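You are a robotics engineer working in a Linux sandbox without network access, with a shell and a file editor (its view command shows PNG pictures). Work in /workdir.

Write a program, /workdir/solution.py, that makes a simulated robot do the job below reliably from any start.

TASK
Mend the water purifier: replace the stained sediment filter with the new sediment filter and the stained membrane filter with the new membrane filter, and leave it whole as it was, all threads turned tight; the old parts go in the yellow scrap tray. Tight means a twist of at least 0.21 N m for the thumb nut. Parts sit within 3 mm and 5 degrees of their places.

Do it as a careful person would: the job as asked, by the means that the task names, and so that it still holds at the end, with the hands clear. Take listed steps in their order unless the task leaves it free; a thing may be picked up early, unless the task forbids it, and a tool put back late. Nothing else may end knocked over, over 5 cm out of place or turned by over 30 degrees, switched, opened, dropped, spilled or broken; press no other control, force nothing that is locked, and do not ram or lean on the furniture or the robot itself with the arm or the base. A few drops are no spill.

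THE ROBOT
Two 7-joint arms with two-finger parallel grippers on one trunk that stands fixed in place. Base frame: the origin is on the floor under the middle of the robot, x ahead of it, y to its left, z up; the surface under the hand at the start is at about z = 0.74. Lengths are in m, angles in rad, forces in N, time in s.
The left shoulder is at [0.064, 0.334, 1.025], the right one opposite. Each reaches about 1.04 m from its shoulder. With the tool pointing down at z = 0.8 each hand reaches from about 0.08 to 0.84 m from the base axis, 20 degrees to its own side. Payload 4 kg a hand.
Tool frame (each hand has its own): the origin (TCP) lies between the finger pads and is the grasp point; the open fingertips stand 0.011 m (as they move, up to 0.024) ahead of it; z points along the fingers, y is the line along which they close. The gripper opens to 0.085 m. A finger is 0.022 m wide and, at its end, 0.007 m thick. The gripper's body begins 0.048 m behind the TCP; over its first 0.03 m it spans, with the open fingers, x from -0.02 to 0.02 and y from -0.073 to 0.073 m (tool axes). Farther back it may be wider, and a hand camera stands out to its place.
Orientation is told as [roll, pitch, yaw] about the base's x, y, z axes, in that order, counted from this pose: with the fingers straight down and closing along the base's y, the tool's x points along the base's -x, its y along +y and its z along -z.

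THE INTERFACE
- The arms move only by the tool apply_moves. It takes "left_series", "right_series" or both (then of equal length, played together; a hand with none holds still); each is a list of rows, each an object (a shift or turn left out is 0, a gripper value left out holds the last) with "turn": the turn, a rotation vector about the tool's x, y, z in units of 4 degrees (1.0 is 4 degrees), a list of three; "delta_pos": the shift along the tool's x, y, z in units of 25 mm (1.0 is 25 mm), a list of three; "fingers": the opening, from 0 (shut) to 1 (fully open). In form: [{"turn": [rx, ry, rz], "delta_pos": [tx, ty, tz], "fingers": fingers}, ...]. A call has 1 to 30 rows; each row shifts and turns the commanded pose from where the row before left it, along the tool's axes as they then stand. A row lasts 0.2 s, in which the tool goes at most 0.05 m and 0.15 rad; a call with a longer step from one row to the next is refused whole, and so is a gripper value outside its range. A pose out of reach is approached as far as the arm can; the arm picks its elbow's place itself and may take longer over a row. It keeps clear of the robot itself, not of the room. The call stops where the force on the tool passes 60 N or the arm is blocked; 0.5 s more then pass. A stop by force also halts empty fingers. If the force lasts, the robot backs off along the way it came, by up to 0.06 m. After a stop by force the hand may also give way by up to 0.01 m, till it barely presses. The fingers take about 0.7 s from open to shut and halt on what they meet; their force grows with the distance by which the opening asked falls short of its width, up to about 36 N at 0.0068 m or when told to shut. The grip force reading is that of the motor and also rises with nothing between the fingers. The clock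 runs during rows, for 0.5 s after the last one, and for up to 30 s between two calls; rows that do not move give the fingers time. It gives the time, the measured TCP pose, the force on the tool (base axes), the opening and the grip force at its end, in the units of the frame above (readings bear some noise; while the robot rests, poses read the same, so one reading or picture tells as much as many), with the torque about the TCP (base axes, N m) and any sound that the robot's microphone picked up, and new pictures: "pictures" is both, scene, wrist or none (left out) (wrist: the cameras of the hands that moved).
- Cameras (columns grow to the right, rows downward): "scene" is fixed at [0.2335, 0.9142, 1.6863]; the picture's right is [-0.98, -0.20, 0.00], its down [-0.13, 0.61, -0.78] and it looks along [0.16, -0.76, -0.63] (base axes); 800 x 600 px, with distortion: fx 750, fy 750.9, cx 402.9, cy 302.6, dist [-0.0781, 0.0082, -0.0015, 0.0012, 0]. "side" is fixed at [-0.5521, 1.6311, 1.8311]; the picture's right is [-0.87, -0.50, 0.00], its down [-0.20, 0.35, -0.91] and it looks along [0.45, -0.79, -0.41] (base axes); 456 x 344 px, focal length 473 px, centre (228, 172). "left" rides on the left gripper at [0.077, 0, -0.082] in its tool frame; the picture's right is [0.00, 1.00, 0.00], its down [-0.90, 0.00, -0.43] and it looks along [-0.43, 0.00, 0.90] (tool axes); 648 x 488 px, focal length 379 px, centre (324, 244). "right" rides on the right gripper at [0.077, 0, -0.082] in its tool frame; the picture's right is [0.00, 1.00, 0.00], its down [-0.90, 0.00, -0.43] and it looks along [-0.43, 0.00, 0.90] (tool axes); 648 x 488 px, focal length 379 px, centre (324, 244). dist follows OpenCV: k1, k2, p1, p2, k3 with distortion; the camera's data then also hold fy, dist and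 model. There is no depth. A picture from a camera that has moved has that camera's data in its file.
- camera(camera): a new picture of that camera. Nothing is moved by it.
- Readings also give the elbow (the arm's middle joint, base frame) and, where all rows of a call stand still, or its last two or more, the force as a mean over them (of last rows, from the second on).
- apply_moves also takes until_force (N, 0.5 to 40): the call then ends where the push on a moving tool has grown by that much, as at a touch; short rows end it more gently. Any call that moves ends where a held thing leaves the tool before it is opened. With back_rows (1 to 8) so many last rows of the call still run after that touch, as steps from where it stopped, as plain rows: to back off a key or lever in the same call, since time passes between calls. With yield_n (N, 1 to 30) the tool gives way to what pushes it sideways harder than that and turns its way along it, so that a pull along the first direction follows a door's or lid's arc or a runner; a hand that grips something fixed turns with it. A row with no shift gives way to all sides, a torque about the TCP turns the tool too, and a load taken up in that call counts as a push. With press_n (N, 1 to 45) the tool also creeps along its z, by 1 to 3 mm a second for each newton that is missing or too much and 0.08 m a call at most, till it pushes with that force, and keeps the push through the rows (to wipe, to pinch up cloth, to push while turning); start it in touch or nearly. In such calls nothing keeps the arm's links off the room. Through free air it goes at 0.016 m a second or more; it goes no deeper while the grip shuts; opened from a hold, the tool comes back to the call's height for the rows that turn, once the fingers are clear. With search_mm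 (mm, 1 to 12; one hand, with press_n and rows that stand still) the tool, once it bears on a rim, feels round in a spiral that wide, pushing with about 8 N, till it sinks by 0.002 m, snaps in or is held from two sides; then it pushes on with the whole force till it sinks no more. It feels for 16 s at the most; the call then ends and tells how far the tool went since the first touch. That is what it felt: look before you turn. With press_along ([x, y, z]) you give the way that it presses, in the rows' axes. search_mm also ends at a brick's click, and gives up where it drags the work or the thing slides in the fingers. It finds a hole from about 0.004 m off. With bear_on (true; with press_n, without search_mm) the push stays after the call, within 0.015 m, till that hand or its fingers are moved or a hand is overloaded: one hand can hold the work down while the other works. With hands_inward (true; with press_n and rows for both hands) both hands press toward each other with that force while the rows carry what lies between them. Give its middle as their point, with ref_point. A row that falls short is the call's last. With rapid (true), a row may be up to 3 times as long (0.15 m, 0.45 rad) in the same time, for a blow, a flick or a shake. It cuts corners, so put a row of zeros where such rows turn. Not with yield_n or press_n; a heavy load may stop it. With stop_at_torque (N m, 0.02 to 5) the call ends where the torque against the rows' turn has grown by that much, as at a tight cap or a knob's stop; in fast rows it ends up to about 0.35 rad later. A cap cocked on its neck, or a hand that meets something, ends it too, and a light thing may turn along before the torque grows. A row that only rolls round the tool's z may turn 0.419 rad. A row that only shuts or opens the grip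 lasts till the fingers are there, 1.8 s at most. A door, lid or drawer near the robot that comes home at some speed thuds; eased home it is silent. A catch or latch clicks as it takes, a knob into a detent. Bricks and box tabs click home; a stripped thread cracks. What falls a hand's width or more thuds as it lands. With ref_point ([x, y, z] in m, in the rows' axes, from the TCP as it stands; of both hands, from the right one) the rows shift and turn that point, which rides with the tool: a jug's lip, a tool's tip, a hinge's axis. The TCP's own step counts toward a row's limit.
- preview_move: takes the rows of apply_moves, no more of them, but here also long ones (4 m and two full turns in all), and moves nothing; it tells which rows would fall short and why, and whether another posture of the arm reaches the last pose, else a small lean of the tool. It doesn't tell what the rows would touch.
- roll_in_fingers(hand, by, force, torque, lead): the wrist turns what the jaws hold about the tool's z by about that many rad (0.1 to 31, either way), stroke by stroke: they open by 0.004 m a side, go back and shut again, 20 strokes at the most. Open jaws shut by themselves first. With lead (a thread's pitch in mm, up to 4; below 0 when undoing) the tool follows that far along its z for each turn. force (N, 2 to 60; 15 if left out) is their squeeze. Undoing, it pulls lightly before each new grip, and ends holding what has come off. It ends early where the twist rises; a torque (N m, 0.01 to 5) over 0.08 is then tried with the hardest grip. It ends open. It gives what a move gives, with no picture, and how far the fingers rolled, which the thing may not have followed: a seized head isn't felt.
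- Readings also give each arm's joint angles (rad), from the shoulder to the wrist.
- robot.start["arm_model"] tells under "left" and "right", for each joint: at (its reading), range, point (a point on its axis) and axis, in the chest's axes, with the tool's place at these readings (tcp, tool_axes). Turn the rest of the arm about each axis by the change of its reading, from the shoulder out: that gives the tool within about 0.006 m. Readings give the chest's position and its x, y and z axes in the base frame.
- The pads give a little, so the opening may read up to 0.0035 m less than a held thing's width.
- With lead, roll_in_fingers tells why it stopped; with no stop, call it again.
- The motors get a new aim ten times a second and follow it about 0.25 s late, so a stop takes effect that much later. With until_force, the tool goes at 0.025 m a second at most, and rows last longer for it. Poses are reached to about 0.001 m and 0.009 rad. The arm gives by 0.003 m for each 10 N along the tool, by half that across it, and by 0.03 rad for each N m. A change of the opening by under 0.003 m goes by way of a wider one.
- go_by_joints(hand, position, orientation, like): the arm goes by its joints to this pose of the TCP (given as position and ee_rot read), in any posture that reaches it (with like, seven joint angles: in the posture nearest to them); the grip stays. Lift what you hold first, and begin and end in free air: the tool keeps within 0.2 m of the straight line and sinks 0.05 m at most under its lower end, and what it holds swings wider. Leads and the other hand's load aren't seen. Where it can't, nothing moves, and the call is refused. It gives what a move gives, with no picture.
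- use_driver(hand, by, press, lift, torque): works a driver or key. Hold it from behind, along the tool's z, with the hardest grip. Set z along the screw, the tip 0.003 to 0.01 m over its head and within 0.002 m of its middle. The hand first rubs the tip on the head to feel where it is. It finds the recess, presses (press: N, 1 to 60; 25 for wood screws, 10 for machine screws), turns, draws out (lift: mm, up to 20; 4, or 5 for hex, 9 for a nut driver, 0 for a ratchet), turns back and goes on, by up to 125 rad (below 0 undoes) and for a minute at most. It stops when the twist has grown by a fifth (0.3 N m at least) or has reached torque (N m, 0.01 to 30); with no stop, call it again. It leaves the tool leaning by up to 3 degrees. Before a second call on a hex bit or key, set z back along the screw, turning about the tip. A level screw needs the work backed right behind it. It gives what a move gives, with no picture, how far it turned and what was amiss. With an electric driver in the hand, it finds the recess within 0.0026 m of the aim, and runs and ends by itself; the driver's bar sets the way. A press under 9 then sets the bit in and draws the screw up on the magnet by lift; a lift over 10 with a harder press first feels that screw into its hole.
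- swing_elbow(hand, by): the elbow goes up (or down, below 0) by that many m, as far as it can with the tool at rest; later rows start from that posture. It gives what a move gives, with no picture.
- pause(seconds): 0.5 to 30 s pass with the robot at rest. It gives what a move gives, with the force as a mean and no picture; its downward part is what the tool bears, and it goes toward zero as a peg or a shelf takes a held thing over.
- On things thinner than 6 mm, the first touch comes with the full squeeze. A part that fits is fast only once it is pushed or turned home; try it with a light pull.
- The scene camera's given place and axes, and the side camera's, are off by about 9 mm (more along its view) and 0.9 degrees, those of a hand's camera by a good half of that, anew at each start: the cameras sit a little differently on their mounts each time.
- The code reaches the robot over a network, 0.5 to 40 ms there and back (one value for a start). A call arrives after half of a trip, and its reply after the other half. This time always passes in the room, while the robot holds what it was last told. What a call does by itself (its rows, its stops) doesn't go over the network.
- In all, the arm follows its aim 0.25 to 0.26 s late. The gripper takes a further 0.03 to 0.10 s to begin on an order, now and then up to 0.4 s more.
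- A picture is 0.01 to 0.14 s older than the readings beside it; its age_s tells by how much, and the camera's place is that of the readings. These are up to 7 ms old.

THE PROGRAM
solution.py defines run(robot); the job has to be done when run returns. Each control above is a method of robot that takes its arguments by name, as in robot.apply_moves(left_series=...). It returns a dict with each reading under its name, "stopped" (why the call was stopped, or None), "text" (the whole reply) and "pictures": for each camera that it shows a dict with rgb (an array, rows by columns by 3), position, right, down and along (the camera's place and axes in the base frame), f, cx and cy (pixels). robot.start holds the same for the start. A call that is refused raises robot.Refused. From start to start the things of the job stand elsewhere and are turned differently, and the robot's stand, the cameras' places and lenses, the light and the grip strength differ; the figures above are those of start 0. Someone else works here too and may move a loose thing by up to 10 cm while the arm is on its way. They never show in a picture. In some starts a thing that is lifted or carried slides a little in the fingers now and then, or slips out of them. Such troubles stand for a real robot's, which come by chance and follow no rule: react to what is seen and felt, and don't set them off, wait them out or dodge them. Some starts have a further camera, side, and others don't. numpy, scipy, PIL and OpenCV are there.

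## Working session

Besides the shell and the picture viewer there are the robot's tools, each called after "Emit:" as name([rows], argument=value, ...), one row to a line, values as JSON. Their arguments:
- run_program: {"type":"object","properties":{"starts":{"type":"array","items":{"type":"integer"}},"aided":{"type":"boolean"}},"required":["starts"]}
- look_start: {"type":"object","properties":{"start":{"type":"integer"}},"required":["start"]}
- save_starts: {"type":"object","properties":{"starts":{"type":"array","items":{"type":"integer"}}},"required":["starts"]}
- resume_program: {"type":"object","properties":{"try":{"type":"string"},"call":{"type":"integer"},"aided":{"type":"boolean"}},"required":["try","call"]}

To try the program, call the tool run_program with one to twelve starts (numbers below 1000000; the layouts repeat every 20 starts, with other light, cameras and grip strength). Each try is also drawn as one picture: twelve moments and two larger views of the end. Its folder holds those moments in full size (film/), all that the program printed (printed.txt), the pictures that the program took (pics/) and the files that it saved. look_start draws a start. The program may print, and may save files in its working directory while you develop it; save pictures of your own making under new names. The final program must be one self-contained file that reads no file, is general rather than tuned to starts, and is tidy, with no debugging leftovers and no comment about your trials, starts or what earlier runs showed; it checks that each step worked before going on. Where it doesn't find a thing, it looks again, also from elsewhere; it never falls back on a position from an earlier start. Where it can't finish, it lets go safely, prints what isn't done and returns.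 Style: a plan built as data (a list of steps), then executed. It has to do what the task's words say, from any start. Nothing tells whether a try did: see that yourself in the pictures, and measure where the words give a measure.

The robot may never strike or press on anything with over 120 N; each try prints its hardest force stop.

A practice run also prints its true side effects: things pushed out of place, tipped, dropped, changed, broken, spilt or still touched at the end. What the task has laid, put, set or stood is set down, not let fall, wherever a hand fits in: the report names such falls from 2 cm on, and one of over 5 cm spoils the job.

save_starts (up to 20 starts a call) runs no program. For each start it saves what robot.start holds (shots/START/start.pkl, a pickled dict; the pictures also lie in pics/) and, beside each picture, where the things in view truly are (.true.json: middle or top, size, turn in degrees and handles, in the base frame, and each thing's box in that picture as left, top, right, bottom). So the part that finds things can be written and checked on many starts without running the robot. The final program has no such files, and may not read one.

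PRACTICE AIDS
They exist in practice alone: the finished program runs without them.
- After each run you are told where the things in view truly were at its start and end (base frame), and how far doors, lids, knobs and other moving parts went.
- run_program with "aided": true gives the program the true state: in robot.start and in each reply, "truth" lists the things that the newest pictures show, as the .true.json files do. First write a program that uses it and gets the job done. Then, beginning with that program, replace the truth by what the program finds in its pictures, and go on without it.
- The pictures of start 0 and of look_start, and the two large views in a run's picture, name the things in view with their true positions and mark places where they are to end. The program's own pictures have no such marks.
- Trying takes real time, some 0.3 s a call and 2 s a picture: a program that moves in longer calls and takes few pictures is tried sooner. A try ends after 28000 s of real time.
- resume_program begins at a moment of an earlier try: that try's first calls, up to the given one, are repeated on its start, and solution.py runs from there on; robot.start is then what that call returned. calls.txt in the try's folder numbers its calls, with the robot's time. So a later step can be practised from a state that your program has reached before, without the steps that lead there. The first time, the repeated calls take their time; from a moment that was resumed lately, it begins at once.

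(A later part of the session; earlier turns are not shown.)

```bash
cd /workdir && cat src/e_arm.py src/f_bench.py
```

```text
# ---------------------------------------------------------------- arms

NEAREST, REACH = 0.245, 0.73    # from the shoulder to the wrist, at the least and at the most
WRIST = 0.31                    # from the wrist to the TCP
FINGERTIP = 0.024               # from the TCP to the ends of the shut fingers
STIFFNESS = 5000                # of the arm across the tool, N / m
CLEAR = 0.96                    # a carried thing's foot travels this high
FREE = 0.926                    # and goes straight up at least this high before it moves sideways
REST = {'left': (0.33, 0.42, 1.18, 0.6), 'right': (0.34, -0.28, 1.2, -0.6)}


class Chain:
    """An arm's kinematics."""

    def __init__(self, start, name):
        model = start['arm_model'][name]
        self.side = 1 if name == 'left' else -1
        self.at, self.range = np.array(model['at']), np.array(model['range'])
        self.points = np.add(model['point'], start['chest position'])
        self.axes = model['axis'] / np.linalg.norm(model['axis'], axis=1, keepdims=True)
        self.tool = frame(np.add(model['tcp'], start['chest position']),
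                          Rotation.from_matrix(np.transpose(model['tool_axes'])).as_rotvec())
        self.shoulder = self.points[1]

    def forward(self, joints):
        """The tool's pose, and a point on each joint's axis with its direction."""
        link, points, axes = np.eye(4), [], []
        turns = Rotation.from_rotvec(self.axes * (joints - self.at)[:, None]).as_matrix()
        for point, axis, turn in zip(self.points, self.axes, turns):
            points.append(transform(link, point))
            axes.append(link[:3, :3] @ axis)
            link = link @ np.r_[np.c_[turn, point - turn @ point], [(0, 0, 0, 1)]]
        return link @ self.tool, np.array(points), np.array(axes)

    def posture(self, goal):
        """Joint angles for a pose, with the elbow high and leaning to the left, away from the wall."""
        upper, fore = np.linalg.norm(self.points[[3, 5]] - self.points[[1, 3]], axis=1)
        wrist = goal[:3, 3] - WRIST * goal[:3, 2] - self.shoulder
        length, ahead = min(np.linalg.norm(wrist), upper + fore - 0.002), wrist / np.linalg.norm(wrist)
        along = (upper ** 2 - fore ** 2 + length ** 2) / (2 * length)
        left = np.cross((0, 0, 1), ahead) / np.hypot(*ahead[:2])
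        for lean in np.arange(0.3, 1.0, 0.05):
            out = np.cos(lean) * np.cross(ahead, left) + np.sin(lean) * left
            elbow = along * ahead + np.sqrt(upper ** 2 - along ** 2) * out
            if self.side > 0 or elbow[1] > 0.12:
                break
        upper_yaw, fore_yaw = np.arctan2(*elbow[1::-1]), np.arctan2(*(wrist - elbow)[1::-1])
        guess = np.array([-self.side * upper_yaw, np.arccos(elbow[2] / upper),
                          self.side * (fore_yaw - upper_yaw), 1.3, 0, 1.4, 0])
        tool, _, axes = self.forward(guess)
        guess[6] = turn_between(tool, goal) @ axes[6]

        def misses(joints):
            tool, points, _ = self.forward(joints)
            beyond = joints - joints.clip(self.range[:, 0] + 0.08, self.range[:, 1] - 0.08)
            return np.r_[100 * (tool - goal)[:3, 3], 30 * turn_between(tool, goal),
                         10 * beyond, points[3] - self.shoulder - elbow]

        return least_squares(misses, guess, max_nfev=40).x


class Arm:
    """An arm with its hand, its camera, and what it holds."""

    def __init__(self, robot, name):
        self.robot, self.name = robot, name
        self.chain = Chain(robot.start, name)
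        self.rest = tool_down(*REST[name])
        self.mount, self.calibrated = frame(), False
        self.held = self.hold = None
        self.wall = -np.inf     # the y of the wall on the right
        self.snags = []         # poses at which it met something, or could not go on
        self.read(robot.start)
        self.aim = self.pose

    def read(self, reply):
        position, angles, self.joints, self.elbow, self.opening, self.force, self.moment = (
            np.array(reply[f'{self.name}_{key}'])
            for key in ('position', 'ee_rot', 'joint angles', 'elbow', 'gripper_width', 'wrist_force', 'moment'))
        self.force = np.array(reply.get(f'{self.name}_mean force', self.force))
        self.pose = frame(position, Rotation.from_euler('xyz', angles).as_rotvec()) @ tool_down(0, 0, 0)

    def call(self, control, **arguments):
        """Use one of the robot's controls. Gives why it stopped early, if it did."""
        try:
            reply = getattr(self.robot, control)(**arguments)
        except self.robot.Refused as refusal:
            raise Trouble(f'{control} was refused: {refusal}')
        self.read(reply)
        stopped = reply['stopped'] or ''
        if self.held and ('left the tool' in stopped or self.opening < self.hold.width / 2):
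            thing, self.held, self.aim = self.held, None, self.pose
            thing.lose()
            raise Trouble(f'the {thing.name} slipped out of the fingers')
        return stopped

    def look(self):
        self.call('pause', seconds=0.5)
        return View(self.robot.camera(camera=self.name)['pictures'][self.name], self)

    def grip(self, opening):
        self.call('apply_moves', **{f'{self.name}_series': [{'fingers': opening / 0.085}]})

    def play(self, shift, turn, count, **guard):
        """Shift (base axes) and turn (tool axes) the tool in so many rows. Gives whether the guard ended that."""
        start = self.aim
        rows = [{'turn': (turn / count / np.radians(4)).tolist(),
                 'delta_pos': (shift @ (start @ frame(turn=turn * row / count))[:3, :3] / count / 0.025).tolist()}
                for row in range(count)]
        for first in range(0, count, 30):
            stopped = self.call('apply_moves', **{f'{self.name}_series': rows[first:first + 30]}, **guard)
            if "row's line" in stopped and np.linalg.norm(shift) > 0.002:
                share = shift @ (self.pose - start)[:3, 3] / (shift @ shift)
                self.aim = shifted(start @ frame(turn=share * turn), share * shift)
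                return True
            if stopped:
                self.aim = self.pose
                if "row's line" in stopped or 'the torque grew' in stopped:
                    return True
                raise self.snag(stopped)
        self.aim = shifted(start @ frame(turn=turn), shift)
        short, askew = np.linalg.norm([(self.pose - self.aim)[:3, 3], turn_between(self.pose, self.aim)], axis=1)
        if short > 0.01 or askew > 0.06:
            self.aim = self.pose
            raise self.snag(f'the {self.name} arm fell short')
        return False

    def snag(self, why):
        """Note the present pose as one to keep away from. Gives the Trouble to raise."""
        self.snags.append(self.pose)
        return Trouble(why)

    def move(self, goal, step=0.012, **guard):
        """Go straight to a pose, by a step a row. Gives whether the guard ended that."""
        shift, turn = (goal - self.aim)[:3, 3], turn_between(self.aim, goal) @ self.aim[:3, :3]
        size = max(np.linalg.norm(shift) / step, np.linalg.norm(turn) / 0.1)
        return size > 0.01 and self.play(shift, turn, int(size) + 1, **guard)

    def lean(self, goal):
        """Go to a pose; if it is slanted, raise the elbow to keep the forearm off the things."""
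        self.move(goal)
        if goal[2, 2] > -0.9:
            self.call('swing_elbow', hand=self.name, by=0.4)

    def feel(self, rise, force, step=0.002):
        """Go slowly up or down till the force has grown by so much. Gives whether it did."""
        return self.move(shifted(self.aim, (0, 0, rise)), step, until_force=force)

    def wiggle(self, radius):
        """Circle once while pressing down lightly, so that a held part finds its hole; then give way sideways."""
        steps = np.diff(np.r_[[(0, 0)], ring(radius, int(4 + 6000 * radius)), [(radius, 0), (0, 0)]], axis=0)
        rows = [{'delta_pos': [*(step / 0.025).tolist(), 0]} for step in steps]
        stopped = self.call('apply_moves', **{f'{self.name}_series': rows}, press_n=2)
        self.aim = self.pose if stopped else at_height(self.aim, self.pose[2, 3])
        self.call('pause', seconds=0.5)
        self.move(shifted(self.aim, (*self.force[:2] / STIFFNESS, 0)))

    def spin(self, angle, rise=0.0, step=0.4, **guard):
        """Turn about the vertical, anticlockwise from above. Gives whether the guard ended that."""
        return self.play(np.array([0, 0, rise]), np.array([0, 0, -angle]), int(abs(angle) / step) + 1, **guard)

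    def spin_room(self, way):
        """How far the tool can spin one way (1 or -1). Anticlockwise, the elbow swings toward the wall."""
        room = 1.5 - way * wrap(heading(self.aim) - self.easy_yaw(self.aim[:2, 3], 3.4))
        return min(room, (self.elbow[1] - self.wall - 0.13) / 0.125) if way > 0 else room

    def travel(self, goal):
        """Go through free air by the joints, in legs that keep close to the straight line."""
        if np.abs(goal - self.aim).max() < 1e-4:
            return
        like = self.chain.posture(goal)
        midway = self.chain.forward((self.joints + like) / 2)[0]
        middle = (self.pose + goal)[:3, 3] / 2
        astray = midway[:3, 3] - middle
        if apart(self.pose, goal) > 0.08 and (np.linalg.norm(astray) > 0.04 or astray[2] < -0.01):
            self.travel(self.drawn_in(tool_down(*middle, heading(midway))))
            return self.travel(goal)
        angles = Rotation.from_matrix(goal[:3, :3] @ DOWN).as_euler('xyz')
        stopped = self.call('go_by_joints', hand=self.name, position=goal[:3, 3].tolist(),
                            orientation=angles.tolist(), like=like.tolist())
        self.aim = self.pose if stopped else goal
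        if stopped:
            raise Trouble(stopped)

    def ceiling(self, places):
        """How high the tool can go over places that this arm may work at; 0 over the others."""
        away = np.linalg.norm(places - self.chain.shoulder[:2], axis=-1)
        allowed = (NEAREST < away) & (away < REACH) & ((self.name == 'right') | (places[..., 1] > -0.12))
        return allowed * (self.chain.shoulder[2] - WRIST + np.sqrt(np.abs(REACH ** 2 - away ** 2)))

    def headroom(self, thing, places):
        """How much higher than it must this arm can lift a thing over these places."""
        return self.ceiling(places) - FREE - thing.hang

    def leeway(self, places):
        """How far a thing at these places could shift and still be within reach."""
        away = np.linalg.norm(places - self.chain.shoulder[:2], axis=-1)
        return np.minimum(away - NEAREST, REACH - 0.02 - away)

    def carrying_height(self):
        return CLEAR + (self.held.hang if self.held else 0.03)

    def drawn_in(self, pose):
        """The pose, moved toward or away from the shoulder as far as is needed to reach it."""
        x, y, z = pose[:3, 3] - self.chain.shoulder
        away = np.hypot(x, y)
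        reached = np.clip(away, NEAREST, np.sqrt(REACH ** 2 - (z + WRIST) ** 2))
        return shifted(pose, np.array([x, y, 0]) * (reached / away - 1))

    def under_ceiling(self, pose, z):
        return at_height(pose, min(z, self.ceiling(pose[:2, 3]) or z))

    def upright(self, pose):
        """The pose turned to point straight down, and moved as far off the wall as the hand then needs."""
        nearest = transform(plumb(pose), hand_points(self.opening))[:, 1].min()
        return shifted(plumb(pose), (0, max(self.wall - nearest, 0), 0))

    def come_over(self, pose, z):
        """Travel at height z to over a pose."""
        self.rise(z)
        self.travel(self.drawn_in(at_height(self.upright(pose), z)))
        self.move(self.under_ceiling(self.upright(pose), z))

    def rise(self, z):
        """Go up to height z, and point straight down there."""
        if self.aim[2, 3] < z - 0.002:
            self.move(self.under_ceiling(self.aim, z), step=0.025)
            self.move(self.drawn_in(at_height(self.aim, z)))
        self.move(self.upright(self.aim))

    def easy_yaw(self, places, turn=1.9):
        """The yaw at which the wrist is so far turned from the end of its range."""
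        x, y = (places - self.chain.shoulder[:2]).T
        return np.arctan2(y, x) + self.chain.side * turn

    def strain(self, places, yaw):
        """How awkward a yaw of the tool is over these places."""
        turn = self.chain.side * (yaw - self.easy_yaw(places, 0)) % (2 * np.pi)
        return np.abs(turn - 1.9) + 50 * ((turn < 0.35) | (turn > 5.9))

    def lean_strain(self, places, way):
        """How awkward it is over these places for the tool to point so far sideways."""
        outward, wrist, lean = places - self.chain.shoulder[:2], places - WRIST * way, np.hypot(*way)
        cramped = (lean > 0.5) & (wrist < (0.22, -0.25)).any(1)
        barred = cramped | (self.ceiling(wrist) < 1.0) | (self.leeway(wrist) < 0.035)
        return 100 * lean * barred + 20 * np.abs(outward @ way) / np.linalg.norm(outward, axis=1)


# ---------------------------------------------------------------- the bench

SURE = 0.35                     # the share of its edges that must show for a thing to count as found
LEANS = (-0.2, 0.2, -0.45, 0.45)
LEDGES = (0.035, 0.165)         # heights over the table at which a fallen thing may come to rest on others


def footprint(kind):
    """Points that cover a thing from above."""
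    low, high = kind.corners().min(0), kind.corners().max(0)
    return lattice(np.linspace(low[0], high[0], int((high - low)[0] / 0.016) + 2), np.linspace(low[1], high[1], 3))


def nearest_yaw(kind, pose, yaw):
    """The yaw, nearest to this one, at which a thing of this kind looks as it does at this pose."""
    return yaw + wrap(heading(pose) - yaw, kind.period) if kind.period else yaw


class Bench:
    """The things of the job: where they are, and where there is room."""

    def __init__(self):
        self.base = Thing('purifier', [BASE])
        self.tray = Thing('scrap tray', [TRAY])
        self.table = None
        parts = [('stained sediment filter', filter_kinds('orange', 'brown'), SLOTS['orange'], 0.03),
                 ('carbon filter', filter_kinds('green', 'white'), SLOTS['green'], 0.03),
                 ('stained membrane filter', filter_kinds('blue', 'brown'), SLOTS['blue'], 0.03),
                 ('polishing filter', filter_kinds('purple', 'white'), SLOTS['purple'], 0.03),
                 ('clamp plate', [PLATE, PLATE_TIPPED], 0, 0.155),
                 ('first nut', NUTS, -STUD, 0.165), ('second nut', NUTS, STUD, 0.165),
                 ('first pipe', PIPES, -0.076, 0.168), ('second pipe', PIPES, 0.076, 0.168)]
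        self.seats = {name: level(x, 0, z) for name, _, x, z in parts}
        things = [self.base, self.tray] + [Thing(name, kinds, self.base, self.seats[name]) for name, kinds, *_ in parts]
        for use, colour in (('sediment', 'orange'), ('membrane', 'blue')):
            things.append(Thing(f'new {use} filter', filter_kinds(colour, 'white')))
            self.seats[f'new {use} filter'] = self.seats[f'stained {use} filter']
        self.things = {thing.name: thing for thing in things}

    @property
    def scene(self):
        """The things whose place is known, but for those in a hand."""
        return [thing for thing in self.things.values()
                if not (thing.lost or isinstance(thing.holder, Arm) or thing.holder and thing.holder.lost)]

    def besides(self, thing):
        return [other for other in self.scene if thing not in (other, other.holder)]

    def seat(self, thing):
        return self.base.pose @ self.seats[thing.name]

    def gap(self, thing):
        """How far above its seat a part is."""
        return (thing.pose - self.seat(thing))[2, 3]

    def over_seat(self, thing):
        """Whether a part stands upright in its seat, or on top of it."""
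        seat = self.seat(thing)
        askew = nearest_yaw(thing.kind, thing.pose, heading(seat)) - heading(seat)
        return thing.kind is thing.kinds[0] and apart(thing.pose, seat) < 0.008 and abs(askew) < 0.15

    def in_tray(self, thing):
        corners = transform(np.linalg.inv(self.tray.pose) @ thing.pose, thing.kind.corners())
        return (np.abs(corners[:, :2]) < (0.08, 0.105)).all() and corners[:, 2].min() < 0.012

    # ---- finding

    def guesses(self, thing, views, within, fallen):
        """Where a thing may be: its kind and pose, the play to fit it with, and how much the guess is favoured."""
        kinds, last, near = thing.kinds if fallen else [thing.kind], thing.local, around(thing.local, within)
        parts = [other for other in self.things.values() if other.holder is thing]
        near &= self.table.top if self.table else True
        floors = [(TABLE, near, ON_TABLE, 0.0)]
        if fallen:
            heights = height_map(self.besides(thing))
            floors.append((TABLE + 0.008, near, PROPPED, -0.15))
            for z in LEDGES:
                ledge = ndimage.binary_dilation((heights > 0) & (np.abs(heights - z) < 0.02), disc(0.02))
                floors.append((TABLE + z, near & ledge, PROPPED, -0.15))
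            yield kinds[0], self.seat(thing), PROPPED, -0.1
        else:
            yield kinds[0], last, ON_TABLE, 0.15
        for kind in kinds:
            for floor, allowed, play, favour in floors:
                for pose in candidates(kind, parts, views, self.besides(thing), floor, allowed):
                    yield kind, level(*pose[:3, 3], nearest_yaw(kind, pose, heading(last))), play, favour

    def stands_out(self, thing, views):
        """Whether a thing is clear of the others, and shows enough edges that they do not account for."""
        others, corners = self.besides(thing), thing.kind.solids[0].corners()
        core = transform(thing.body, (corners + corners.mean(0)) / 2)
        if any(solid.contains(transform(np.linalg.inv(other.body), core)).any()
               for other in others for solid in other.kind.solids):
            return False
        own = []
        for view in views:
            points, normals, steps = view.expected_edges([thing], self.scene)
            if len(points):
                clear = view.found_edges(points, normals, steps, 2, thing.kind.faint)[1]
                own += list((clear > 0.5) & ~view.steps(view.project(points), 3 * normals, others)[1])
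        return sum(own) > 0.4 * len(own) + 5

    def locate(self, thing, views, within=np.inf, least=SURE, fallen=False):
        """Find a loose thing within some distance of where it was. Gives whether it was found."""
        best, last, outcome = 0.0, thing.local, (thing.kind, thing.local, thing.lost)
        thing.lost = False
        for thing.kind, thing.local, play, favour in self.guesses(thing, views, within, fallen):
            support = fit(thing, views, self.scene, play)
            needed = 0.6 * least if favour > 0 and apart(thing.local, last) < 0.003 else least
            if support > max(needed, best - favour) and (favour > 0 or self.stands_out(thing, views)):
                best, outcome = support + favour, (thing.kind, thing.local, False)
                if favour > 0 and support > 0.55:
                    break
        thing.kind, thing.local, thing.lost = outcome
        if best and fallen and self.over_seat(thing):
            thing.put(shifted(self.seat(thing), (0, 0, max(self.gap(thing), 0))), self.base)
        return best > 0

    def review(self, view, target):
        """Compare a view with what is known, and fix the target's place by it. Gives the things that have moved."""
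        moved = []
        for thing in self.scene:
            before, large = thing.local, thing.kind not in NUTS + PIPES
            if thing is target:
                thing.lost = not self.locate(thing, [view], 0.13)
            elif large and thing.holder is None and view.shows(thing, self.scene):
                if fit(thing, [view], self.scene) < SURE:
                    thing.local = before
                    thing.lost = self.locate(thing, [view], 0.13, least=0.5) and apart(thing.local, before) > 0.015
            if thing.lost or apart(thing.local, before) > 0.015:
                moved.append(thing)
            elif thing is not target:
                thing.local = before
        return moved

    # ---- room

    def ease(self, arm, hold, heights, floor, places, yaws):
        """How freely the hand can have a hold on a thing on some floor: a score for each of its yaws and places."""
        tool_yaws, ways = yaws + heading(hold.tool), np.array([turned(hold.tool[:2, 2], yaw) for yaw in yaws])
        score = -0.002 * np.array([arm.strain(places, yaw) + arm.lean_strain(places, way)
                                   for yaw, way in zip(tool_yaws, ways)])
        for snag in arm.snags:
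            alike, same_lean = np.cos(tool_yaws - heading(snag)), np.hypot(*(ways - snag[:2, 2]).T) < 0.1
            score -= np.outer(0.03 + 0.02 * same_lean + 0.02 * alike ** 2 + 0.01 * alike,
                              np.hypot(*(places - snag[:2, 3]).T) < 0.05)
        hand = transform(hold.tool, hand_points(hold.opening))
        tier_of = np.sqrt(hand[:, 2] - hand[:, 2].min()) // 0.03

        def gaps(standing):
            least = np.full(score.shape, 0.02)
            for tier in (hand[tier_of == index] for index in set(tier_of)):
                in_way = standing > max(floor + tier[:, 2].min() - TABLE - 0.004, 0.005)
                if in_way.any():
                    room = distance_to(in_way)
                    least = np.minimum(least, [lookup(room, places, turned(tier[:, :2], yaw)) for yaw in yaws])
            return least

        known = gaps(np.where(YS > self.table.wall, heights, np.inf))
        score += known + 4 * (known - 0.006).clip(max=0) - 0.04 * (known < 0)
        return score + 0.3 * gaps(self.table.clutter)

    def way_in(self, arm, thing, hold, goal):
        """How the hand best comes to a hold on a thing: as it is or, in a tight place, leaning; and how far turned."""
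        fitted = thing.holder is self.base
        turns = np.array((0, np.pi) if fitted and thing.kind is not NUT else hold.turns)
        heights = height_map([] if fitted else self.besides(thing))
        if not self.in_tray(thing):
            heights = np.maximum(heights, TRAY.top * (height_map([self.tray]) > 0))
        options = [(0.0, hold)]
        if hold is thing.kind.hold and not fitted:
            options.append((0.02, hold.leaning(0, 0)))
            options += [(0.03 + 0.03 * abs(lean), hold.leaning(lean, 0)) for lean in LEANS if thing.kind.period]
            options += [(0.04 + 0.03 * abs(lean), hold.leaning(0, lean)) for lean in LEANS]
        best, choice = -np.inf, None
        for cost, option in options:
            if best + cost > 0.02:
                continue
            score = self.ease(arm, option, heights, thing.pose[2, 3], thing.pose[None, :2, 3],
                              heading(thing.pose) + turns)[:, 0] - cost
            if thing.kind is thing.kinds[0] and thing.kind.period and goal is not None:
                score -= 0.002 * arm.strain(goal[:2, 3], heading(goal) + turns)
            if score.max() > best:
                best, choice = score.max(), (option, turns[score.argmax()])
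        return choice

    def free_spot(self, thing, arms, taken=()):
        """Where on the table the first arm best sets a thing down, within reach of all the arms."""
        heights = height_map(self.besides(thing) + list(taken))
        heights[height_map([self.tray]) > 0] = 0.16
        floor = np.minimum(distance_to(~self.table.bare) + 0.01, distance_to(heights > 0))
        places = lattice(XS[XS < 0.8][::3], YS[::3])
        places = places[lookup(floor, places, np.zeros((1, 2))) > 0.01]
        for arm in arms:
            places = places[(arm.headroom(thing, places) > 0.01) & (arm.leeway(places) > 0.03)]
        if not len(places):
            raise Trouble(f'there is no room to put the {thing.name} down')
        holds = {hold: hold for hold in [thing.kind.slant or thing.kind.hold]}
        if thing.holder in arms:
            holds[thing.holder.hold] = replace(thing.holder.hold, tool=np.linalg.inv(thing.local))
        room = np.array([lookup(floor, places, turned(footprint(thing.kind), yaw)) for yaw in YAWS])
        score = (2 * room.clip(max=0.02) + 0.5 * room.clip(max=0.04) - (room < 0.004)
                 + np.min([self.ease(arms[0], hold, heights, TABLE, places, YAWS) for hold in holds.values()], axis=0)
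                 + 0.25 * np.minimum(arms[-1].leeway(places), places[:, 1] - self.table.wall - 0.07).clip(max=0.1)
                 - 0.02 * np.linalg.norm(places - self.seat(thing)[:2, 3], axis=1))
        yaw, place = np.unravel_index(score.argmax(), score.shape)
        if room[yaw, place] < 0.004:
            raise Trouble(f'there is no room to put the {thing.name} down')
        return level(*places[place], TABLE, YAWS[yaw])

    def scrap_spot(self, thing, arm):
        """Where an arm best stands a filter in the tray: in the middle of either half, if that is free."""
        heights = height_map([other for other in self.scene if other is not self.tray])
        inside = lattice(np.linspace(-0.04, 0.04, 5), np.linspace(-0.064, 0.064, 9))
        places, floor = self.tray.pose[:2, 3] + turned(inside, heading(self.tray.pose)), TABLE + 0.004
        score = (self.ease(arm, thing.kind.hold, heights, floor, places, YAWS)
                 + 2 * lookup(distance_to(heights > 0), places, ring(0.026)).clip(max=0.03)
                 - (arm.headroom(thing, places) < 0)
                 - 0.2 * np.hypot(inside[:, 0], np.abs(inside[:, 1]) - 0.048))
        yaw, place = np.unravel_index(score.argmax(), score.shape)
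        return level(*places[place], floor, YAWS[yaw])
```

```bash
cd /workdir && cat src/g_job.py
```

```text
# ---------------------------------------------------------------- the job

SURVEY = [(0.34, -0.26, 1.22, -0.6), (0.58, -0.28, 1.12, -0.6), (0.56, -0.05, 1.12, 0.0),
          (0.32, -0.03, 1.22, 0.0), (0.32, 0.12, 1.15, 0.0)]
SEARCH = SURVEY + [(0.48, 0.1, 1.1, -0.8), (0.48, 0.1, 1.1, -2.8), (0.45, -0.25, 1.15, -2.0), (0.45, -0.25, 1.15, -3.8)]
PITCH = 0.00125 / (2 * np.pi)   # a nut's rise for each radian
THREAD = 0.0078                 # a loose nut rests this far above its seat
WIGGLES = (0.0008, 0.0016, 0.0024, 0.0032, 0.0016, 0.004, 0.0016)


class Job:
    """The steps of the job. Each checks its own result, and can be begun again after a Trouble."""

    def __init__(self, robot):
        self.arms = [Arm(robot, 'right'), Arm(robot, 'left')]
        self.bench = Bench()

    # ---- looking

    def use(self, arm):
        """Get the other arm out of the way, and this one's camera calibrated."""
        for other in self.arms:
            if other is not arm:
                other.travel(other.rest)
        if not arm.calibrated and not self.bench.base.lost:
            self.calibrate(arm, [], FIXED)

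    def views_around(self, arm, place, z, back=0.0):
        """Views of a place from three sides, with the tool so far back from it."""
        views = []
        for turn in (0.9, 2.5, 4.1):
            yaw = arm.easy_yaw(place, turn)
            x, y = place - turned(np.array([back, 0]), yaw)
            arm.travel(arm.drawn_in(tool_down(x, max(y, arm.wall + 0.16), max(z, arm.carrying_height()), yaw)))
            views.append(arm.look())
        return views

    def calibrate(self, arm, views, play):
        """Fit the camera's place on the hand to views of the purifier from all around."""
        base = self.bench.base
        views += self.views_around(arm, transform(base.pose, np.array([-0.1 * (arm.name == 'left'), 0, 0]))[:2], 1.07)
        guess = base.local
        for tilt in [(0, 0), *ring(0.04, 4)]:
            arm.mount = frame(turn=(*tilt, 0))
            if fit(base, views, self.bench.scene, play, calibrate=True, reaches=(28, 20, 12, 12, 6, 6, 3, 2)) > SURE:
                arm.calibrated = True
                return
            arm.mount, base.local = frame(), guess
        base.lose()
        raise Trouble('the purifier does not look as it should')

    def survey(self):
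        """Find the things, and where the table is free."""
        arm, bench = self.arms[0], self.bench
        self.use(arm)
        views = []
        for viewpoint in SURVEY:
            arm.travel(tool_down(*viewpoint))
            views.append(arm.look())
        parts = [thing for thing in bench.things.values() if thing.holder is bench.base]
        bench.base.put(candidates(BASE, parts, views, [], TABLE, around(frame(), np.inf))[0])
        bench.base.lost = False
        self.calibrate(arm, views, ON_TABLE)
        for thing in bench.things.values():
            if thing.lost:
                bench.locate(thing, views)
        bench.table = Table(views, bench.scene)
        arm.wall = bench.table.wall

    def find(self, thing):
        """Find a lost thing, however it lies: around where it was, or else where a look from afar suggests."""
        arm, seen_before = self.arms[0], thing.pose[2, 3] > 0
        if seen_before and self.look_around(thing):
            return
        for viewpoint in SEARCH:
            self.use(arm)
            arm.travel(tool_down(*viewpoint))
            if self.bench.locate(thing, [arm.look()], fallen=thing.kind.hold) and self.look_around(thing):
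                return
        raise Trouble(f'the {thing.name} is nowhere to be seen')

    def look_around(self, thing):
        """Look from three sides at where a thing may be; again if it is off their middle. Gives whether it is there."""
        for _ in range(2):
            thing.lose()
            last = thing.pose
            arm = max(self.arms, key=lambda arm: min(arm.ceiling(last[:2, 3]), 1.0))
            self.use(arm)
            views = self.views_around(arm, last[:2, 3], 1.04, back=0.07)
            if not self.bench.locate(thing, views, 0.2, fallen=thing.kind.hold) or apart(thing.pose, last) < 0.07:
                break
        return not thing.lost

    def sight(self, arm, thing=None, earlier=None):
        """Look whether all is where it was, and fix a thing's place, also by an earlier view. Gives the view."""
        view, target = arm.look(), thing and (thing.holder or thing)
        for moved in self.bench.review(view, target):
            raise Trouble(f'the {moved.name} is not where it was')
        if earlier:
            latest = target.local
            fit(target, [earlier, view], self.bench.scene, reaches=(7, 3, 2))
            if apart(target.local, latest) > 0.004:
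                target.local = latest
        return view

    # ---- handling

    def arm_for(self, thing, *poses, headroom=0.0):
        """The arm that can lift a thing at all of these poses; the right one where both can with ease."""
        def margin(arm):
            return min(0.03, *(arm.headroom(thing, pose[:2, 3]) for pose in poses))
        arm = max(self.arms, key=margin)
        return arm if margin(arm) >= headroom else None

    def arm_at(self, thing, pose, loose=False):
        """The arm for a thing at a pose. A loose one need not go straight up all the way: it can be drawn in."""
        arm = self.arm_for(thing, pose, headroom=-0.12 * loose)
        if arm is None:
            raise Trouble(f'no arm can lift the {thing.name} at {pose[:2, 3].round(2)}')
        return arm

    def lower(self, arm, goal, within=0.0):
        """Go down to a pose, or to within some height over it, feeling for anything in the way."""
        if arm.move(goal, step=0.005, until_force=5) and (arm.pose - goal)[2, 3] > within:
            raise arm.snag(f'the {arm.name} hand met something on its way down')

    def grasp(self, arm, thing, hold, goal=None):
        """Shut the fingers on a thing, after a look from high up and another from close by."""
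        coming, turn = self.bench.way_in(arm, thing, hold, goal)

        def tool(rise=0.0):
            pose = thing.pose @ level(0, 0, 0, turn) @ coming.tool
            return arm.under_ceiling(pose, pose[2, 3] + rise) if coming is hold else pose @ frame((0, 0, -rise))

        self.use(arm)
        arm.come_over(tool(), CLEAR + thing.hang)
        arm.hold = coming
        arm.grip(coming.opening)
        view = self.sight(arm, thing)
        close = 0.045 if thing.kind is thing.kinds[0] else 0.1
        if coming is not hold:
            arm.move(at_height(tool(close), arm.aim[2, 3]))
        self.lower(arm, plumb(tool(close)) if coming is hold else tool(close))
        self.sight(arm, thing, view)
        arm.lean(tool(close))
        self.lower(arm, tool(), within=0.013 * (coming is not hold and tool()[2, 2] < -0.95))
        self.shut(arm, thing)
        if abs(arm.pose[2, 0]) < 0.1 and arm.opening < hold.width + 0.0015:
            arm.hold = hold                 # the thing has squared itself to the pads

    def shut(self, arm, thing):
        arm.grip(0)
        if not -0.004 < arm.opening - arm.hold.width < 0.004 + 0.005 * abs(arm.pose[2, 1]):
            arm.grip(arm.hold.opening)
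            thing.lose()
            raise arm.snag(f'the fingers did not get hold of the {thing.name}')

    def lift(self, arm, thing):
        """Take up the thing that is between the shut fingers."""
        seen, before = np.linalg.inv(arm.pose) @ thing.pose, (thing.holder, thing.local)
        flipped = thing.kind.period > 0 and (seen @ arm.hold.tool)[1, 1] < 0
        thing.holder, thing.local = arm, np.linalg.inv(level(0, 0, 0, np.pi * flipped) @ arm.hold.tool)
        thing.local[[0, 2], 3] = seen[[0, 2], 3]
        arm.held = thing
        if arm.feel(min(0.03, arm.ceiling(arm.aim[:2, 3]) - arm.aim[2, 3]), force=12, step=0.005):
            arm.held, (thing.holder, thing.local) = None, before
            arm.grip(arm.hold.opening)
            raise Trouble(f'the {thing.name} is stuck')
        arm.rise(arm.carrying_height())

    def pick_up(self, arm, thing, hold, goal=None):
        self.grasp(arm, thing, hold, goal)
        self.lift(arm, thing)
        if hold.topple is not None:
            thing.turn_up(hold.topple)

    def fetch(self, thing, goal=None):
        """Get a thing, upright, into a hand that can bring it to the goal; if need be by way of the table."""
        for _ in range(8):
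            arm = thing.holder
            if arm not in self.arms:
                arm = goal is not None and self.arm_for(thing, thing.pose, goal)
                self.pick_up(arm or self.arm_at(thing, thing.pose, thing.holder is None), thing, thing.kind.hold, goal)
            elif arm.hold is not thing.kinds[0].hold:
                self.set_down(thing, self.bench.free_spot(thing, [arm]))
                if arm.hold.topple is not None:
                    self.find(thing)
                elif thing.kind.slant:
                    self.pick_up(arm, thing, thing.kind.slant)
            elif goal is not None and arm.headroom(thing, goal[:2, 3]) < 0:
                self.set_down(thing, self.bench.free_spot(thing, [arm, self.arm_at(thing, goal)]))
            else:
                return arm
        raise Trouble(f'the {thing.name} does not stand up')

    def let_go(self, arm, thing):
        """Open the fingers and leave. A slanted hand backs out; a thing that topples sinks along its lower finger."""
        arm.held, hold = None, arm.hold
        arm.grip(hold.width + 0.005 if hold.topple else hold.opening)
        if hold.topple is not None:
            arm.move(shifted(arm.aim, (*-0.045 * arm.aim[:2, 2], 0)), step=0.002)
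        elif arm.aim[2, 2] > -0.99:
            arm.move(arm.aim @ frame((0, 0, -0.03)))
        arm.rise(CLEAR + thing.hang)

    def set_down(self, thing, spot, holder=None):
        """Set the held thing down at a spot on the table or in the tray, and see that it rests there."""
        arm, bench = thing.holder, self.bench
        tool = spot @ np.linalg.inv(thing.local)
        arm.come_over(tool, arm.carrying_height())
        self.sight(arm, holder)
        arm.lean(at_height(tool, arm.aim[2, 3]))
        self.lower(arm, shifted(tool, (0, 0, 0.04)))
        if not arm.feel(-0.09, force=3, step=0.003):
            raise Trouble(f'the {thing.name} found nothing to stand on')
        early = (thing.pose - spot)[2, 3]
        thing.put(level(*thing.pose[:2, 3], spot[2, 3], heading(thing.pose)), arm)
        if early > 0.016:
            raise arm.snag(f'the {thing.name} met something on its way down')
        thing.put(thing.pose, holder)
        self.let_go(arm, thing)
        if fit(thing, [arm.look()], bench.scene) < SURE:
            thing.lose()
            raise Trouble(f'the {thing.name} is not where it was set down')

    def start_over(self, thing, why):
        """Set the held thing down, to be looked at and gripped anew."""
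        self.set_down(thing, self.bench.free_spot(thing, [thing.holder]))
        thing.lose()
        raise Trouble(f'the {thing.name} {why}')

    def insert(self, thing, rest=0.0):
        """Bring a thing to its seat and lower it till it bears, so far above that; nudge it off any rim."""
        bench = self.bench
        arm = self.fetch(thing, bench.seat(thing))
        place, yaw, turn = bench.seat(thing)[:2, 3], heading(bench.base.pose), 0.0
        if thing.kind is NUT:
            turn = arm.easy_yaw(place) - yaw
        elif not thing.kind.period:
            turn = min((0, np.pi), key=lambda flip: arm.strain(place, yaw + flip))

        def goal(rise):
            return bench.seat(thing) @ level(0, 0, rest + rise, turn) @ np.linalg.inv(thing.local)

        aside = goal(0)[:3, 1] * np.sign(goal(0)[:2, 1] @ (arm.chain.shoulder[:2] - place))
        arm.come_over(shifted(goal(0), 0.06 * aside), arm.carrying_height())
        known, view = bench.base.pose, self.sight(arm, bench.base)
        if thing.kind is PLATE and apart(bench.base.pose, known) + STUD * abs(heading(bench.base.pose) - yaw) < 0.005:
            bench.base.put(known)       # the plate hides so much that the earlier looks tell more
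        arm.come_over(goal(0), arm.carrying_height())
        self.lower(arm, arm.under_ceiling(goal(0), goal(0.05)[2, 3]))
        if thing.kind is not PLATE:
            self.sight(arm, bench.base, view)
            arm.move(at_height(goal(0), arm.aim[2, 3]))
        nearly_in = 0
        for radius in WIGGLES:
            if not arm.feel(goal(-0.008)[2, 3] - arm.aim[2, 3], force=2, step=0.0012):
                break
            short = (arm.pose - goal(0))[2, 3]
            nearly_in += short < arm.hold.slack and thing.kind is not NUT
            if short < 0.0025 or nearly_in > 2 or thing.kind is NUT and self.on_stud(arm):
                return arm
            arm.wiggle(0.0008 * nearly_in or radius)
        self.start_over(thing, 'does not go into its place')

    def check_seated(self, arm, thing):
        """Touch the top of a part with the shut fingers, to tell that it sits in its place."""
        touch = tool_down(*thing.pose[:2, 3], thing.pose[2, 3] + thing.kind.top + FINGERTIP, heading(arm.aim))
        arm.grip(0)
        for z in (arm.aim[2, 3], touch[2, 3] + 0.02):
            arm.move(arm.under_ceiling(touch, z))
        touched = arm.feel(touch[2, 3] - 0.004 - arm.aim[2, 3], force=3, step=0.0015)
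        proud = (arm.pose - touch)[2, 3]
        arm.rise(CLEAR + thing.hang)
        if not touched:
            thing.lose()
        elif proud > 0.002:
            thing.local = shifted(thing.local, (0, 0, proud))
        else:
            return
        raise Trouble(f'the {thing.name} does not sit in its place')

    # ---- turning nuts

    def hold_nut(self, nut):
        arm = self.arm_at(nut, nut.pose)
        self.grasp(arm, nut, NUT.hold)
        return arm

    def regrip(self, arm, nut, way, least=0.8):
        """Take a new hold on a nut if little room is left for a stroke one way. Gives how long that can be."""
        if arm.spin_room(way) < least:
            arm.grip(NUT.hold.opening)
            arm.spin(-way * arm.spin_room(-way), (nut.pose @ NUT.hold.tool - arm.aim)[2, 3])
            if arm.spin_room(way) < least:
                self.grasp(arm, nut, NUT.hold)      # comes anew, with the elbow away from the wall
            else:
                self.shut(arm, nut)
        return arm.spin_room(way)

    def stroke(self, arm, nut, angle, **options):
        """Turn a nut along its thread. Gives whether the guard on the torque ended that."""
        yaw = heading(arm.aim) + angle / 2
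        stopped = arm.spin(angle, PITCH * angle, **options)
        nut.local = shifted(nut.local, (0, 0, PITCH * (angle / 2 + wrap(heading(arm.aim) - yaw))))
        return stopped

    def run_down(self, arm, nut, gap):
        """Turn a nut down till it is so far above its seat. Gives whether it got stiff before that."""
        while (angle := (self.bench.gap(nut) - gap) / PITCH) > 0.3:
            if self.stroke(arm, nut, -min(self.regrip(arm, nut, -1), angle),
                           step=0.4 if self.bench.gap(nut) > 0.0015 else 0.2, stop_at_torque=0.12):
                return True
        return False

    def wrench(self, arm, nut, torque):
        """Turn a nut in small steps. Gives whether the twist reached the torque, or all that the fingers can give."""
        twists, least = [0.0] * 3, 1.0
        for _ in range(int(self.regrip(arm, nut, -1, least=1.6) / 0.08)):
            self.stroke(arm, nut, -0.08, step=0.05)
            twists.append(arm.moment[2])
            means, least = np.convolve(twists, np.ones(3) / 3, 'valid'), min(least, arm.opening)
            slipping = means.max() > 0.7 * torque and twists[-1] < means.max() / 2 and arm.opening > least + 0.001
            if means[-1] >= torque or slipping:
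                return True
        return False

    def on_stud(self, arm):
        """Whether the held nut is hemmed in from both sides."""
        start, blocked = arm.aim, []
        for side in (1, -1):
            blocked.append(arm.move(start @ frame((0, 0.003 * side, 0)), step=0.001, until_force=4))
            arm.move(start)
        return all(blocked)

    def on_thread(self, arm, nut):
        """Whether a light pull shows the held nut to be on its thread. If not, it stays lifted."""
        start = arm.aim
        held = arm.feel(0.005, force=3.5, step=0.001)
        if held:
            arm.move(start)
        else:
            nut.local = shifted(nut.local, (0, 0, 0.005))
        return held

    # ---- the steps

    def unscrew(self, nut):
        if nut.holder is not self.bench.base:
            return
        arm, limit = self.hold_nut(nut), self.bench.gap(nut) + 1.5 * THREAD
        while self.bench.gap(nut) < limit:
            self.stroke(arm, nut, self.regrip(arm, nut, 1))
            if self.bench.gap(nut) > 0.7 * THREAD and not self.on_thread(arm, nut):
                return self.lift(arm, nut)
        raise Trouble(f'the {nut.name} does not come off')

    def lay_aside(self, thing):
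        if thing.holder is None and thing.kind is thing.kinds[0] and thing.pose[2, 3] < TABLE + 0.002:
            return
        arm, plate = self.fetch(thing), self.bench.things['clamp plate']
        taken = []
        if plate.holder is self.bench.base:
            taken = [Thing('room for the plate', [PLATE], None, self.bench.free_spot(plate, self.arms[:1]))]
        self.set_down(thing, self.bench.free_spot(thing, [arm], taken))

    def scrap(self, thing):
        tray = self.bench.tray
        if not self.bench.in_tray(thing) or thing.holder in self.arms:
            arm = self.fetch(thing, tray.pose)
            self.set_down(thing, self.bench.scrap_spot(thing, arm), tray)

    def put_in(self, thing):
        bench = self.bench
        if thing.holder is bench.base:
            self.lay_aside(thing)
        arm = self.insert(thing)
        arm.feel(-0.012, force=8, step=0.0015)
        thing.put(bench.seat(thing), bench.base)
        self.let_go(arm, thing)
        self.check_seated(arm, thing)

    def screw_on(self, nut):
        """Start a nut on its stud, and run it down till it is nearly home."""
        bench = self.bench
        if nut.holder is bench.base:
            arm = self.hold_nut(nut)
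        else:
            arm = self.insert(nut, THREAD)
            arm.feel(-0.006, force=2, step=0.001)
            arm.held = None
            nut.put(shifted(bench.seat(nut), (0, 0, THREAD)), bench.base)
        for gap in (THREAD - 0.003, 0.001):
            self.run_down(arm, nut, gap)
            if not self.on_thread(arm, nut):
                self.lift(arm, nut)
                self.start_over(nut, 'did not take the thread')
        self.let_go(arm, nut)

    def tighten(self, nut, torque=None):
        """Turn a nut down till it bears on the plate, and then on to a torque."""
        arm, tight = self.hold_nut(nut), False
        while not tight and self.run_down(arm, nut, -0.004):
            tight = torque is None or self.wrench(arm, nut, torque)
        nut.local = self.bench.seats[nut.name]
        self.let_go(arm, nut)
        if not tight:
            raise Trouble(f'the {nut.name} does not get tight')

    def withdraw(self):
        """Set down whatever is held, and get the hands clear."""
        for arm in self.arms:
            if arm.held:
                self.set_down(arm.held, self.bench.free_spot(arm.held, [arm]))
            arm.travel(arm.rest)

    # ---- running them

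    def back_off(self):
        """Bring both hands up into free air."""
        for arm in self.arms:
            if not arm.held and arm.hold and arm.opening < arm.hold.opening - 0.004:
                arm.grip(arm.hold.opening)
            arm.rise(arm.carrying_height())

    def attempt(self, step, arguments):
        """Do a step, starting it again after a Trouble. Gives whether it got done."""
        arguments = [self.bench.things.get(argument, argument) for argument in arguments]
        for _ in range(10):
            try:
                self.back_off()
                for thing in self.bench.things.values():
                    if thing.lost and step not in (Job.survey, Job.withdraw):
                        self.find(thing)
                step(self, *arguments)
                return True
            except Trouble as trouble:
                print(f'{step.__name__}: {trouble}')
        return False


PLAN = [
    (Job.survey,),
    (Job.lay_aside, 'first pipe'),
    (Job.lay_aside, 'second pipe'),
    (Job.unscrew, 'first nut'),
    (Job.lay_aside, 'first nut'),
    (Job.unscrew, 'second nut'),
    (Job.lay_aside, 'second nut'),
    (Job.lay_aside, 'clamp plate'),
    (Job.scrap, 'stained sediment filter'),
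    (Job.put_in, 'new sediment filter'),
    (Job.scrap, 'stained membrane filter'),
    (Job.put_in, 'new membrane filter'),
    (Job.put_in, 'clamp plate'),
    (Job.screw_on, 'second nut'),
    (Job.screw_on, 'first nut'),
    (Job.tighten, 'first nut'),
    (Job.tighten, 'second nut', 0.45),
    (Job.tighten, 'first nut', 0.45),
    (Job.put_in, 'second pipe'),
    (Job.put_in, 'first pipe'),
    (Job.withdraw,),
]


def run(robot):
    job = Job(robot)
    for index, (step, *arguments) in enumerate(PLAN):
        if not job.attempt(step, arguments):
            job.attempt(Job.withdraw, [])
            print('Not done:', '; '.join(' '.join(map(str, [step.__name__, *rest])) for step, *rest in PLAN[index:]))
            return
    print('The purifier is mended.')
```

```bash
cd /workdir && dev/build.sh final && wc -l solution.py && cp solution.py dev/solution_v040_final.py && awk 'length>120' src/*.py; cat dev/build.sh; cat dev/wrap.py; cat dev/ed.py
```

```text
1600 solution.py
1600 solution.py
#!/bin/bash
# build.sh [final] | build.sh dev [RESUME state file] [STOP index]
cd /workdir; cat src/*.py > solution.py
if [ "$1" != final ]; then cat dev/wrap.py >> solution.py; echo "RESUME, STOP = '$2', ${3:-0}" >> solution.py; fi
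python3 -c "import ast;ast.parse(open('solution.py').read())" && wc -l solution.py


# ================= practice wrapper (not part of the final program)
import builtins as _b, pickle as _pk, os as _os, time as _time, traceback as _tb
np.set_printoptions(suppress=True, linewidth=250, precision=1)
_S = dict(t=0.0, n=0, truth=None, cpu=0.0)
def log(*a):
    with open('log.txt', 'a') as f: _b.print('%4d %6.1f' % (_S['n'], _S['t']), *a, file=f)
def print(*a):
    log('PRINT', *a); _b.print('%.0f' % _S['t'], *a)
    if 'nowhere' in a[0] and QUIT: raise _Quit()
class _Quit(Exception): pass
QUIT = True; MAXN = 1400
class _Robot:
    def __init__(s, robot): s._r = robot; s.start = robot.start; s.Refused = robot.Refused
    def __getattr__(s, name):
        if name.startswith('_'): raise AttributeError(name)
        def f(**k):
            _S['n'] += 1
            if _S['n'] > MAXN: raise _Quit()
            try: r = getattr(s._r, name)(**k)
            except s.Refused as e:
                log('REFUSED', name, k, e); raise
            _S['t'] = r.get('t', _S['t'])
            if name == 'camera': _S['truth'] = r.get('truth'); return r
            if name == 'pause': return r
            a = k.get('hand') or ('left' if 'left_series' in k else 'right')
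            rows = k.get(a + '_series', [])
            what = 'joints' if not rows else 'grip' if 'fingers' in rows[0] else 'rows%d' % len(rows)
            ex = [l[:110] for l in r['text'].split('\n') if not l.startswith(('left_', 'right_', 'chest', 't:', 'hardest', 'stops so far', 'truth')) and 'joints allow' not in l]
            ex = ['FORCE' if 'changed by as much' in l else 'TORQUE' if 'torque grew' in l else l for l in ex]
            log('  ', a[0], what, *[f'{x}={k[x]}' for x in k if x in ('until_force', 'stop_at_torque', 'press_n')], np.array(r[a + '_position']) * 1000, 'rot', r[a + '_ee_rot'], 'F', r[a + '_wrist_force'], 'M', r[a + '_moment'], 'w', r[a + '_gripper_width'], 'elb', np.round(np.array(r[a + '_elbow']) * 100).astype(int), *ex)
            return r
        return f
def _true(thing):
    if not _S['truth']: return ''
    name = {'purifier': 'purifier base', 'scrap tray': 'scrap'}.get(thing.name, thing.name.replace('new ', ''))
    name = 'thumb nut' if 'nut' in name else 'link pipe' if 'pipe' in name else name
    c = thing.middle
    xs = [x for x in _S['truth'] if x['name'] == name]
    if not xs: return 'true -'
    x = min(xs, key=lambda x: np.linalg.norm(np.array(x.get('centre', x.get('top'))) - c))
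    dy = np.degrees(wrap(heading(thing.pose) - np.radians(x['yaw']), np.pi)) if thing.kind.period else 0
    return f"err {(c - x.get('centre', x.get('top'))) * 1000} {dy:.1f} tilt {x.get('tilt')}"
_fit = fit
def fit(thing, views, scene, *a, **k):
    p = thing.pose; s = _fit(thing, views, scene, *a, **k)
    log('  fit', thing.name + "'" * thing.kinds.index(thing.kind), 'sup %.2f' % s, 'moved', (thing.pose - p)[:3, 3] * 1000, 'at', thing.pose[:3, 3] * 1000, '%.1f' % np.degrees(heading(thing.pose)), _true(thing))
    return s
_look = Arm.look
def _dump(job):
    return {t.name: (t.holder.name if t.holder else None, t.local, t.lost, t.kinds.index(t.kind)) for t in job.bench.things.values()}
def _lookw(self):
    v = _look(self); job = _S['job']
    with open('views.pkl', 'ab') as f:
        _pk.dump(dict(n=_S['n'], arm=self.name, tool=self.pose, opening=self.opening, mount=self.mount, things=_dump(job), truth=_S['truth']), f)
    log('LOOK', self.name, ('held %s %s' % (self.held.name, _true(self.held))) if self.held else '')
    return v
Arm.look = _lookw
_attempt = Job.attempt
def _attemptw(self, step, arguments):
    _S['index'] += 1
    with open('state%02d.pkl' % _S['index'], 'wb') as f:
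        _pk.dump(dict(index=_S['index'], n=_S['n'], t=_S['t'], start={k: _S['start'][k] for k in ('arm_model', 'chest position')}, things=_dump(self), table=self.bench.table and {k: v for k, v in vars(self.bench.table).items()},
                      arms=[dict(mount=a.mount, calibrated=a.calibrated, aim=a.aim, held=a.held and a.held.name) for a in self.arms]), f)
    log('STEP', _S['index'], step.__name__, *arguments, 'cpu %.0f' % _time.process_time())
    return _attempt(self, step, arguments)
Job.attempt = _attemptw
_init = Job.__init__
def _initw(self, robot):
    _init(self, robot); _S['job'] = self; st = _S.get('state')
    if st:
        holders = {**self.bench.things, **{a.name: a for a in self.arms}}
        for name, (h, local, lost, *k) in st['things'].items():
            t = self.bench.things[name]; t.holder, t.local, t.lost, t.kind = holders.get(h), local, lost, t.kinds[k[0] if k else 0]
        self.bench.table = Table.__new__(Table); vars(self.bench.table).update(st['table']); tb = self.bench.table
        if 'top' not in vars(tb): tb.top = (XS[:, None] > XS[np.flatnonzero(tb.bare.any(1))[0] - 3]) & (YS > tb.wall)
        for a, d in zip(self.arms, st['arms']):
            vars(a).update(d); a.held = self.bench.things.get(d['held']); a.hold = a.held and a.held.kind.hold
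Job.__init__ = _initw
_run = run
def run(robot):
    global PLAN
    robot = _Robot(robot); _S['index'] = -1; plan = PLAN
    if robot.start['t'] > 1:
        st = _S['state'] = _pk.load(open(RESUME, 'rb')); robot.start = {**robot.start, **st['start']}
        _S.update(index=st['index'] - 1, n=st['n'], t=st['t']); PLAN = PLAN[st['index']:]
    if STOP: PLAN = PLAN[:STOP - _S['index'] - 1]
    _S['start'] = robot.start
    try: _run(robot)
    except _Quit: pass
    except Exception:
        log(_tb.format_exc()); raise
    finally: PLAN = plan
    log('END cpu %.0f' % _time.process_time())
def edit(p, *pairs):
    p='/workdir/'+p; s=open(p).read()
    for a,b in pairs:
        assert s.count(a)==1, (p,a,s.count(a))
        s=s.replace(a,b)
    open(p,'w').write(s)
def between(p,a,b,new):
    p='/workdir/'+p; s=open(p).read(); i=s.index(a); j=s.index(b,i); open(p,'w').write(s[:i]+new+s[j:])
```

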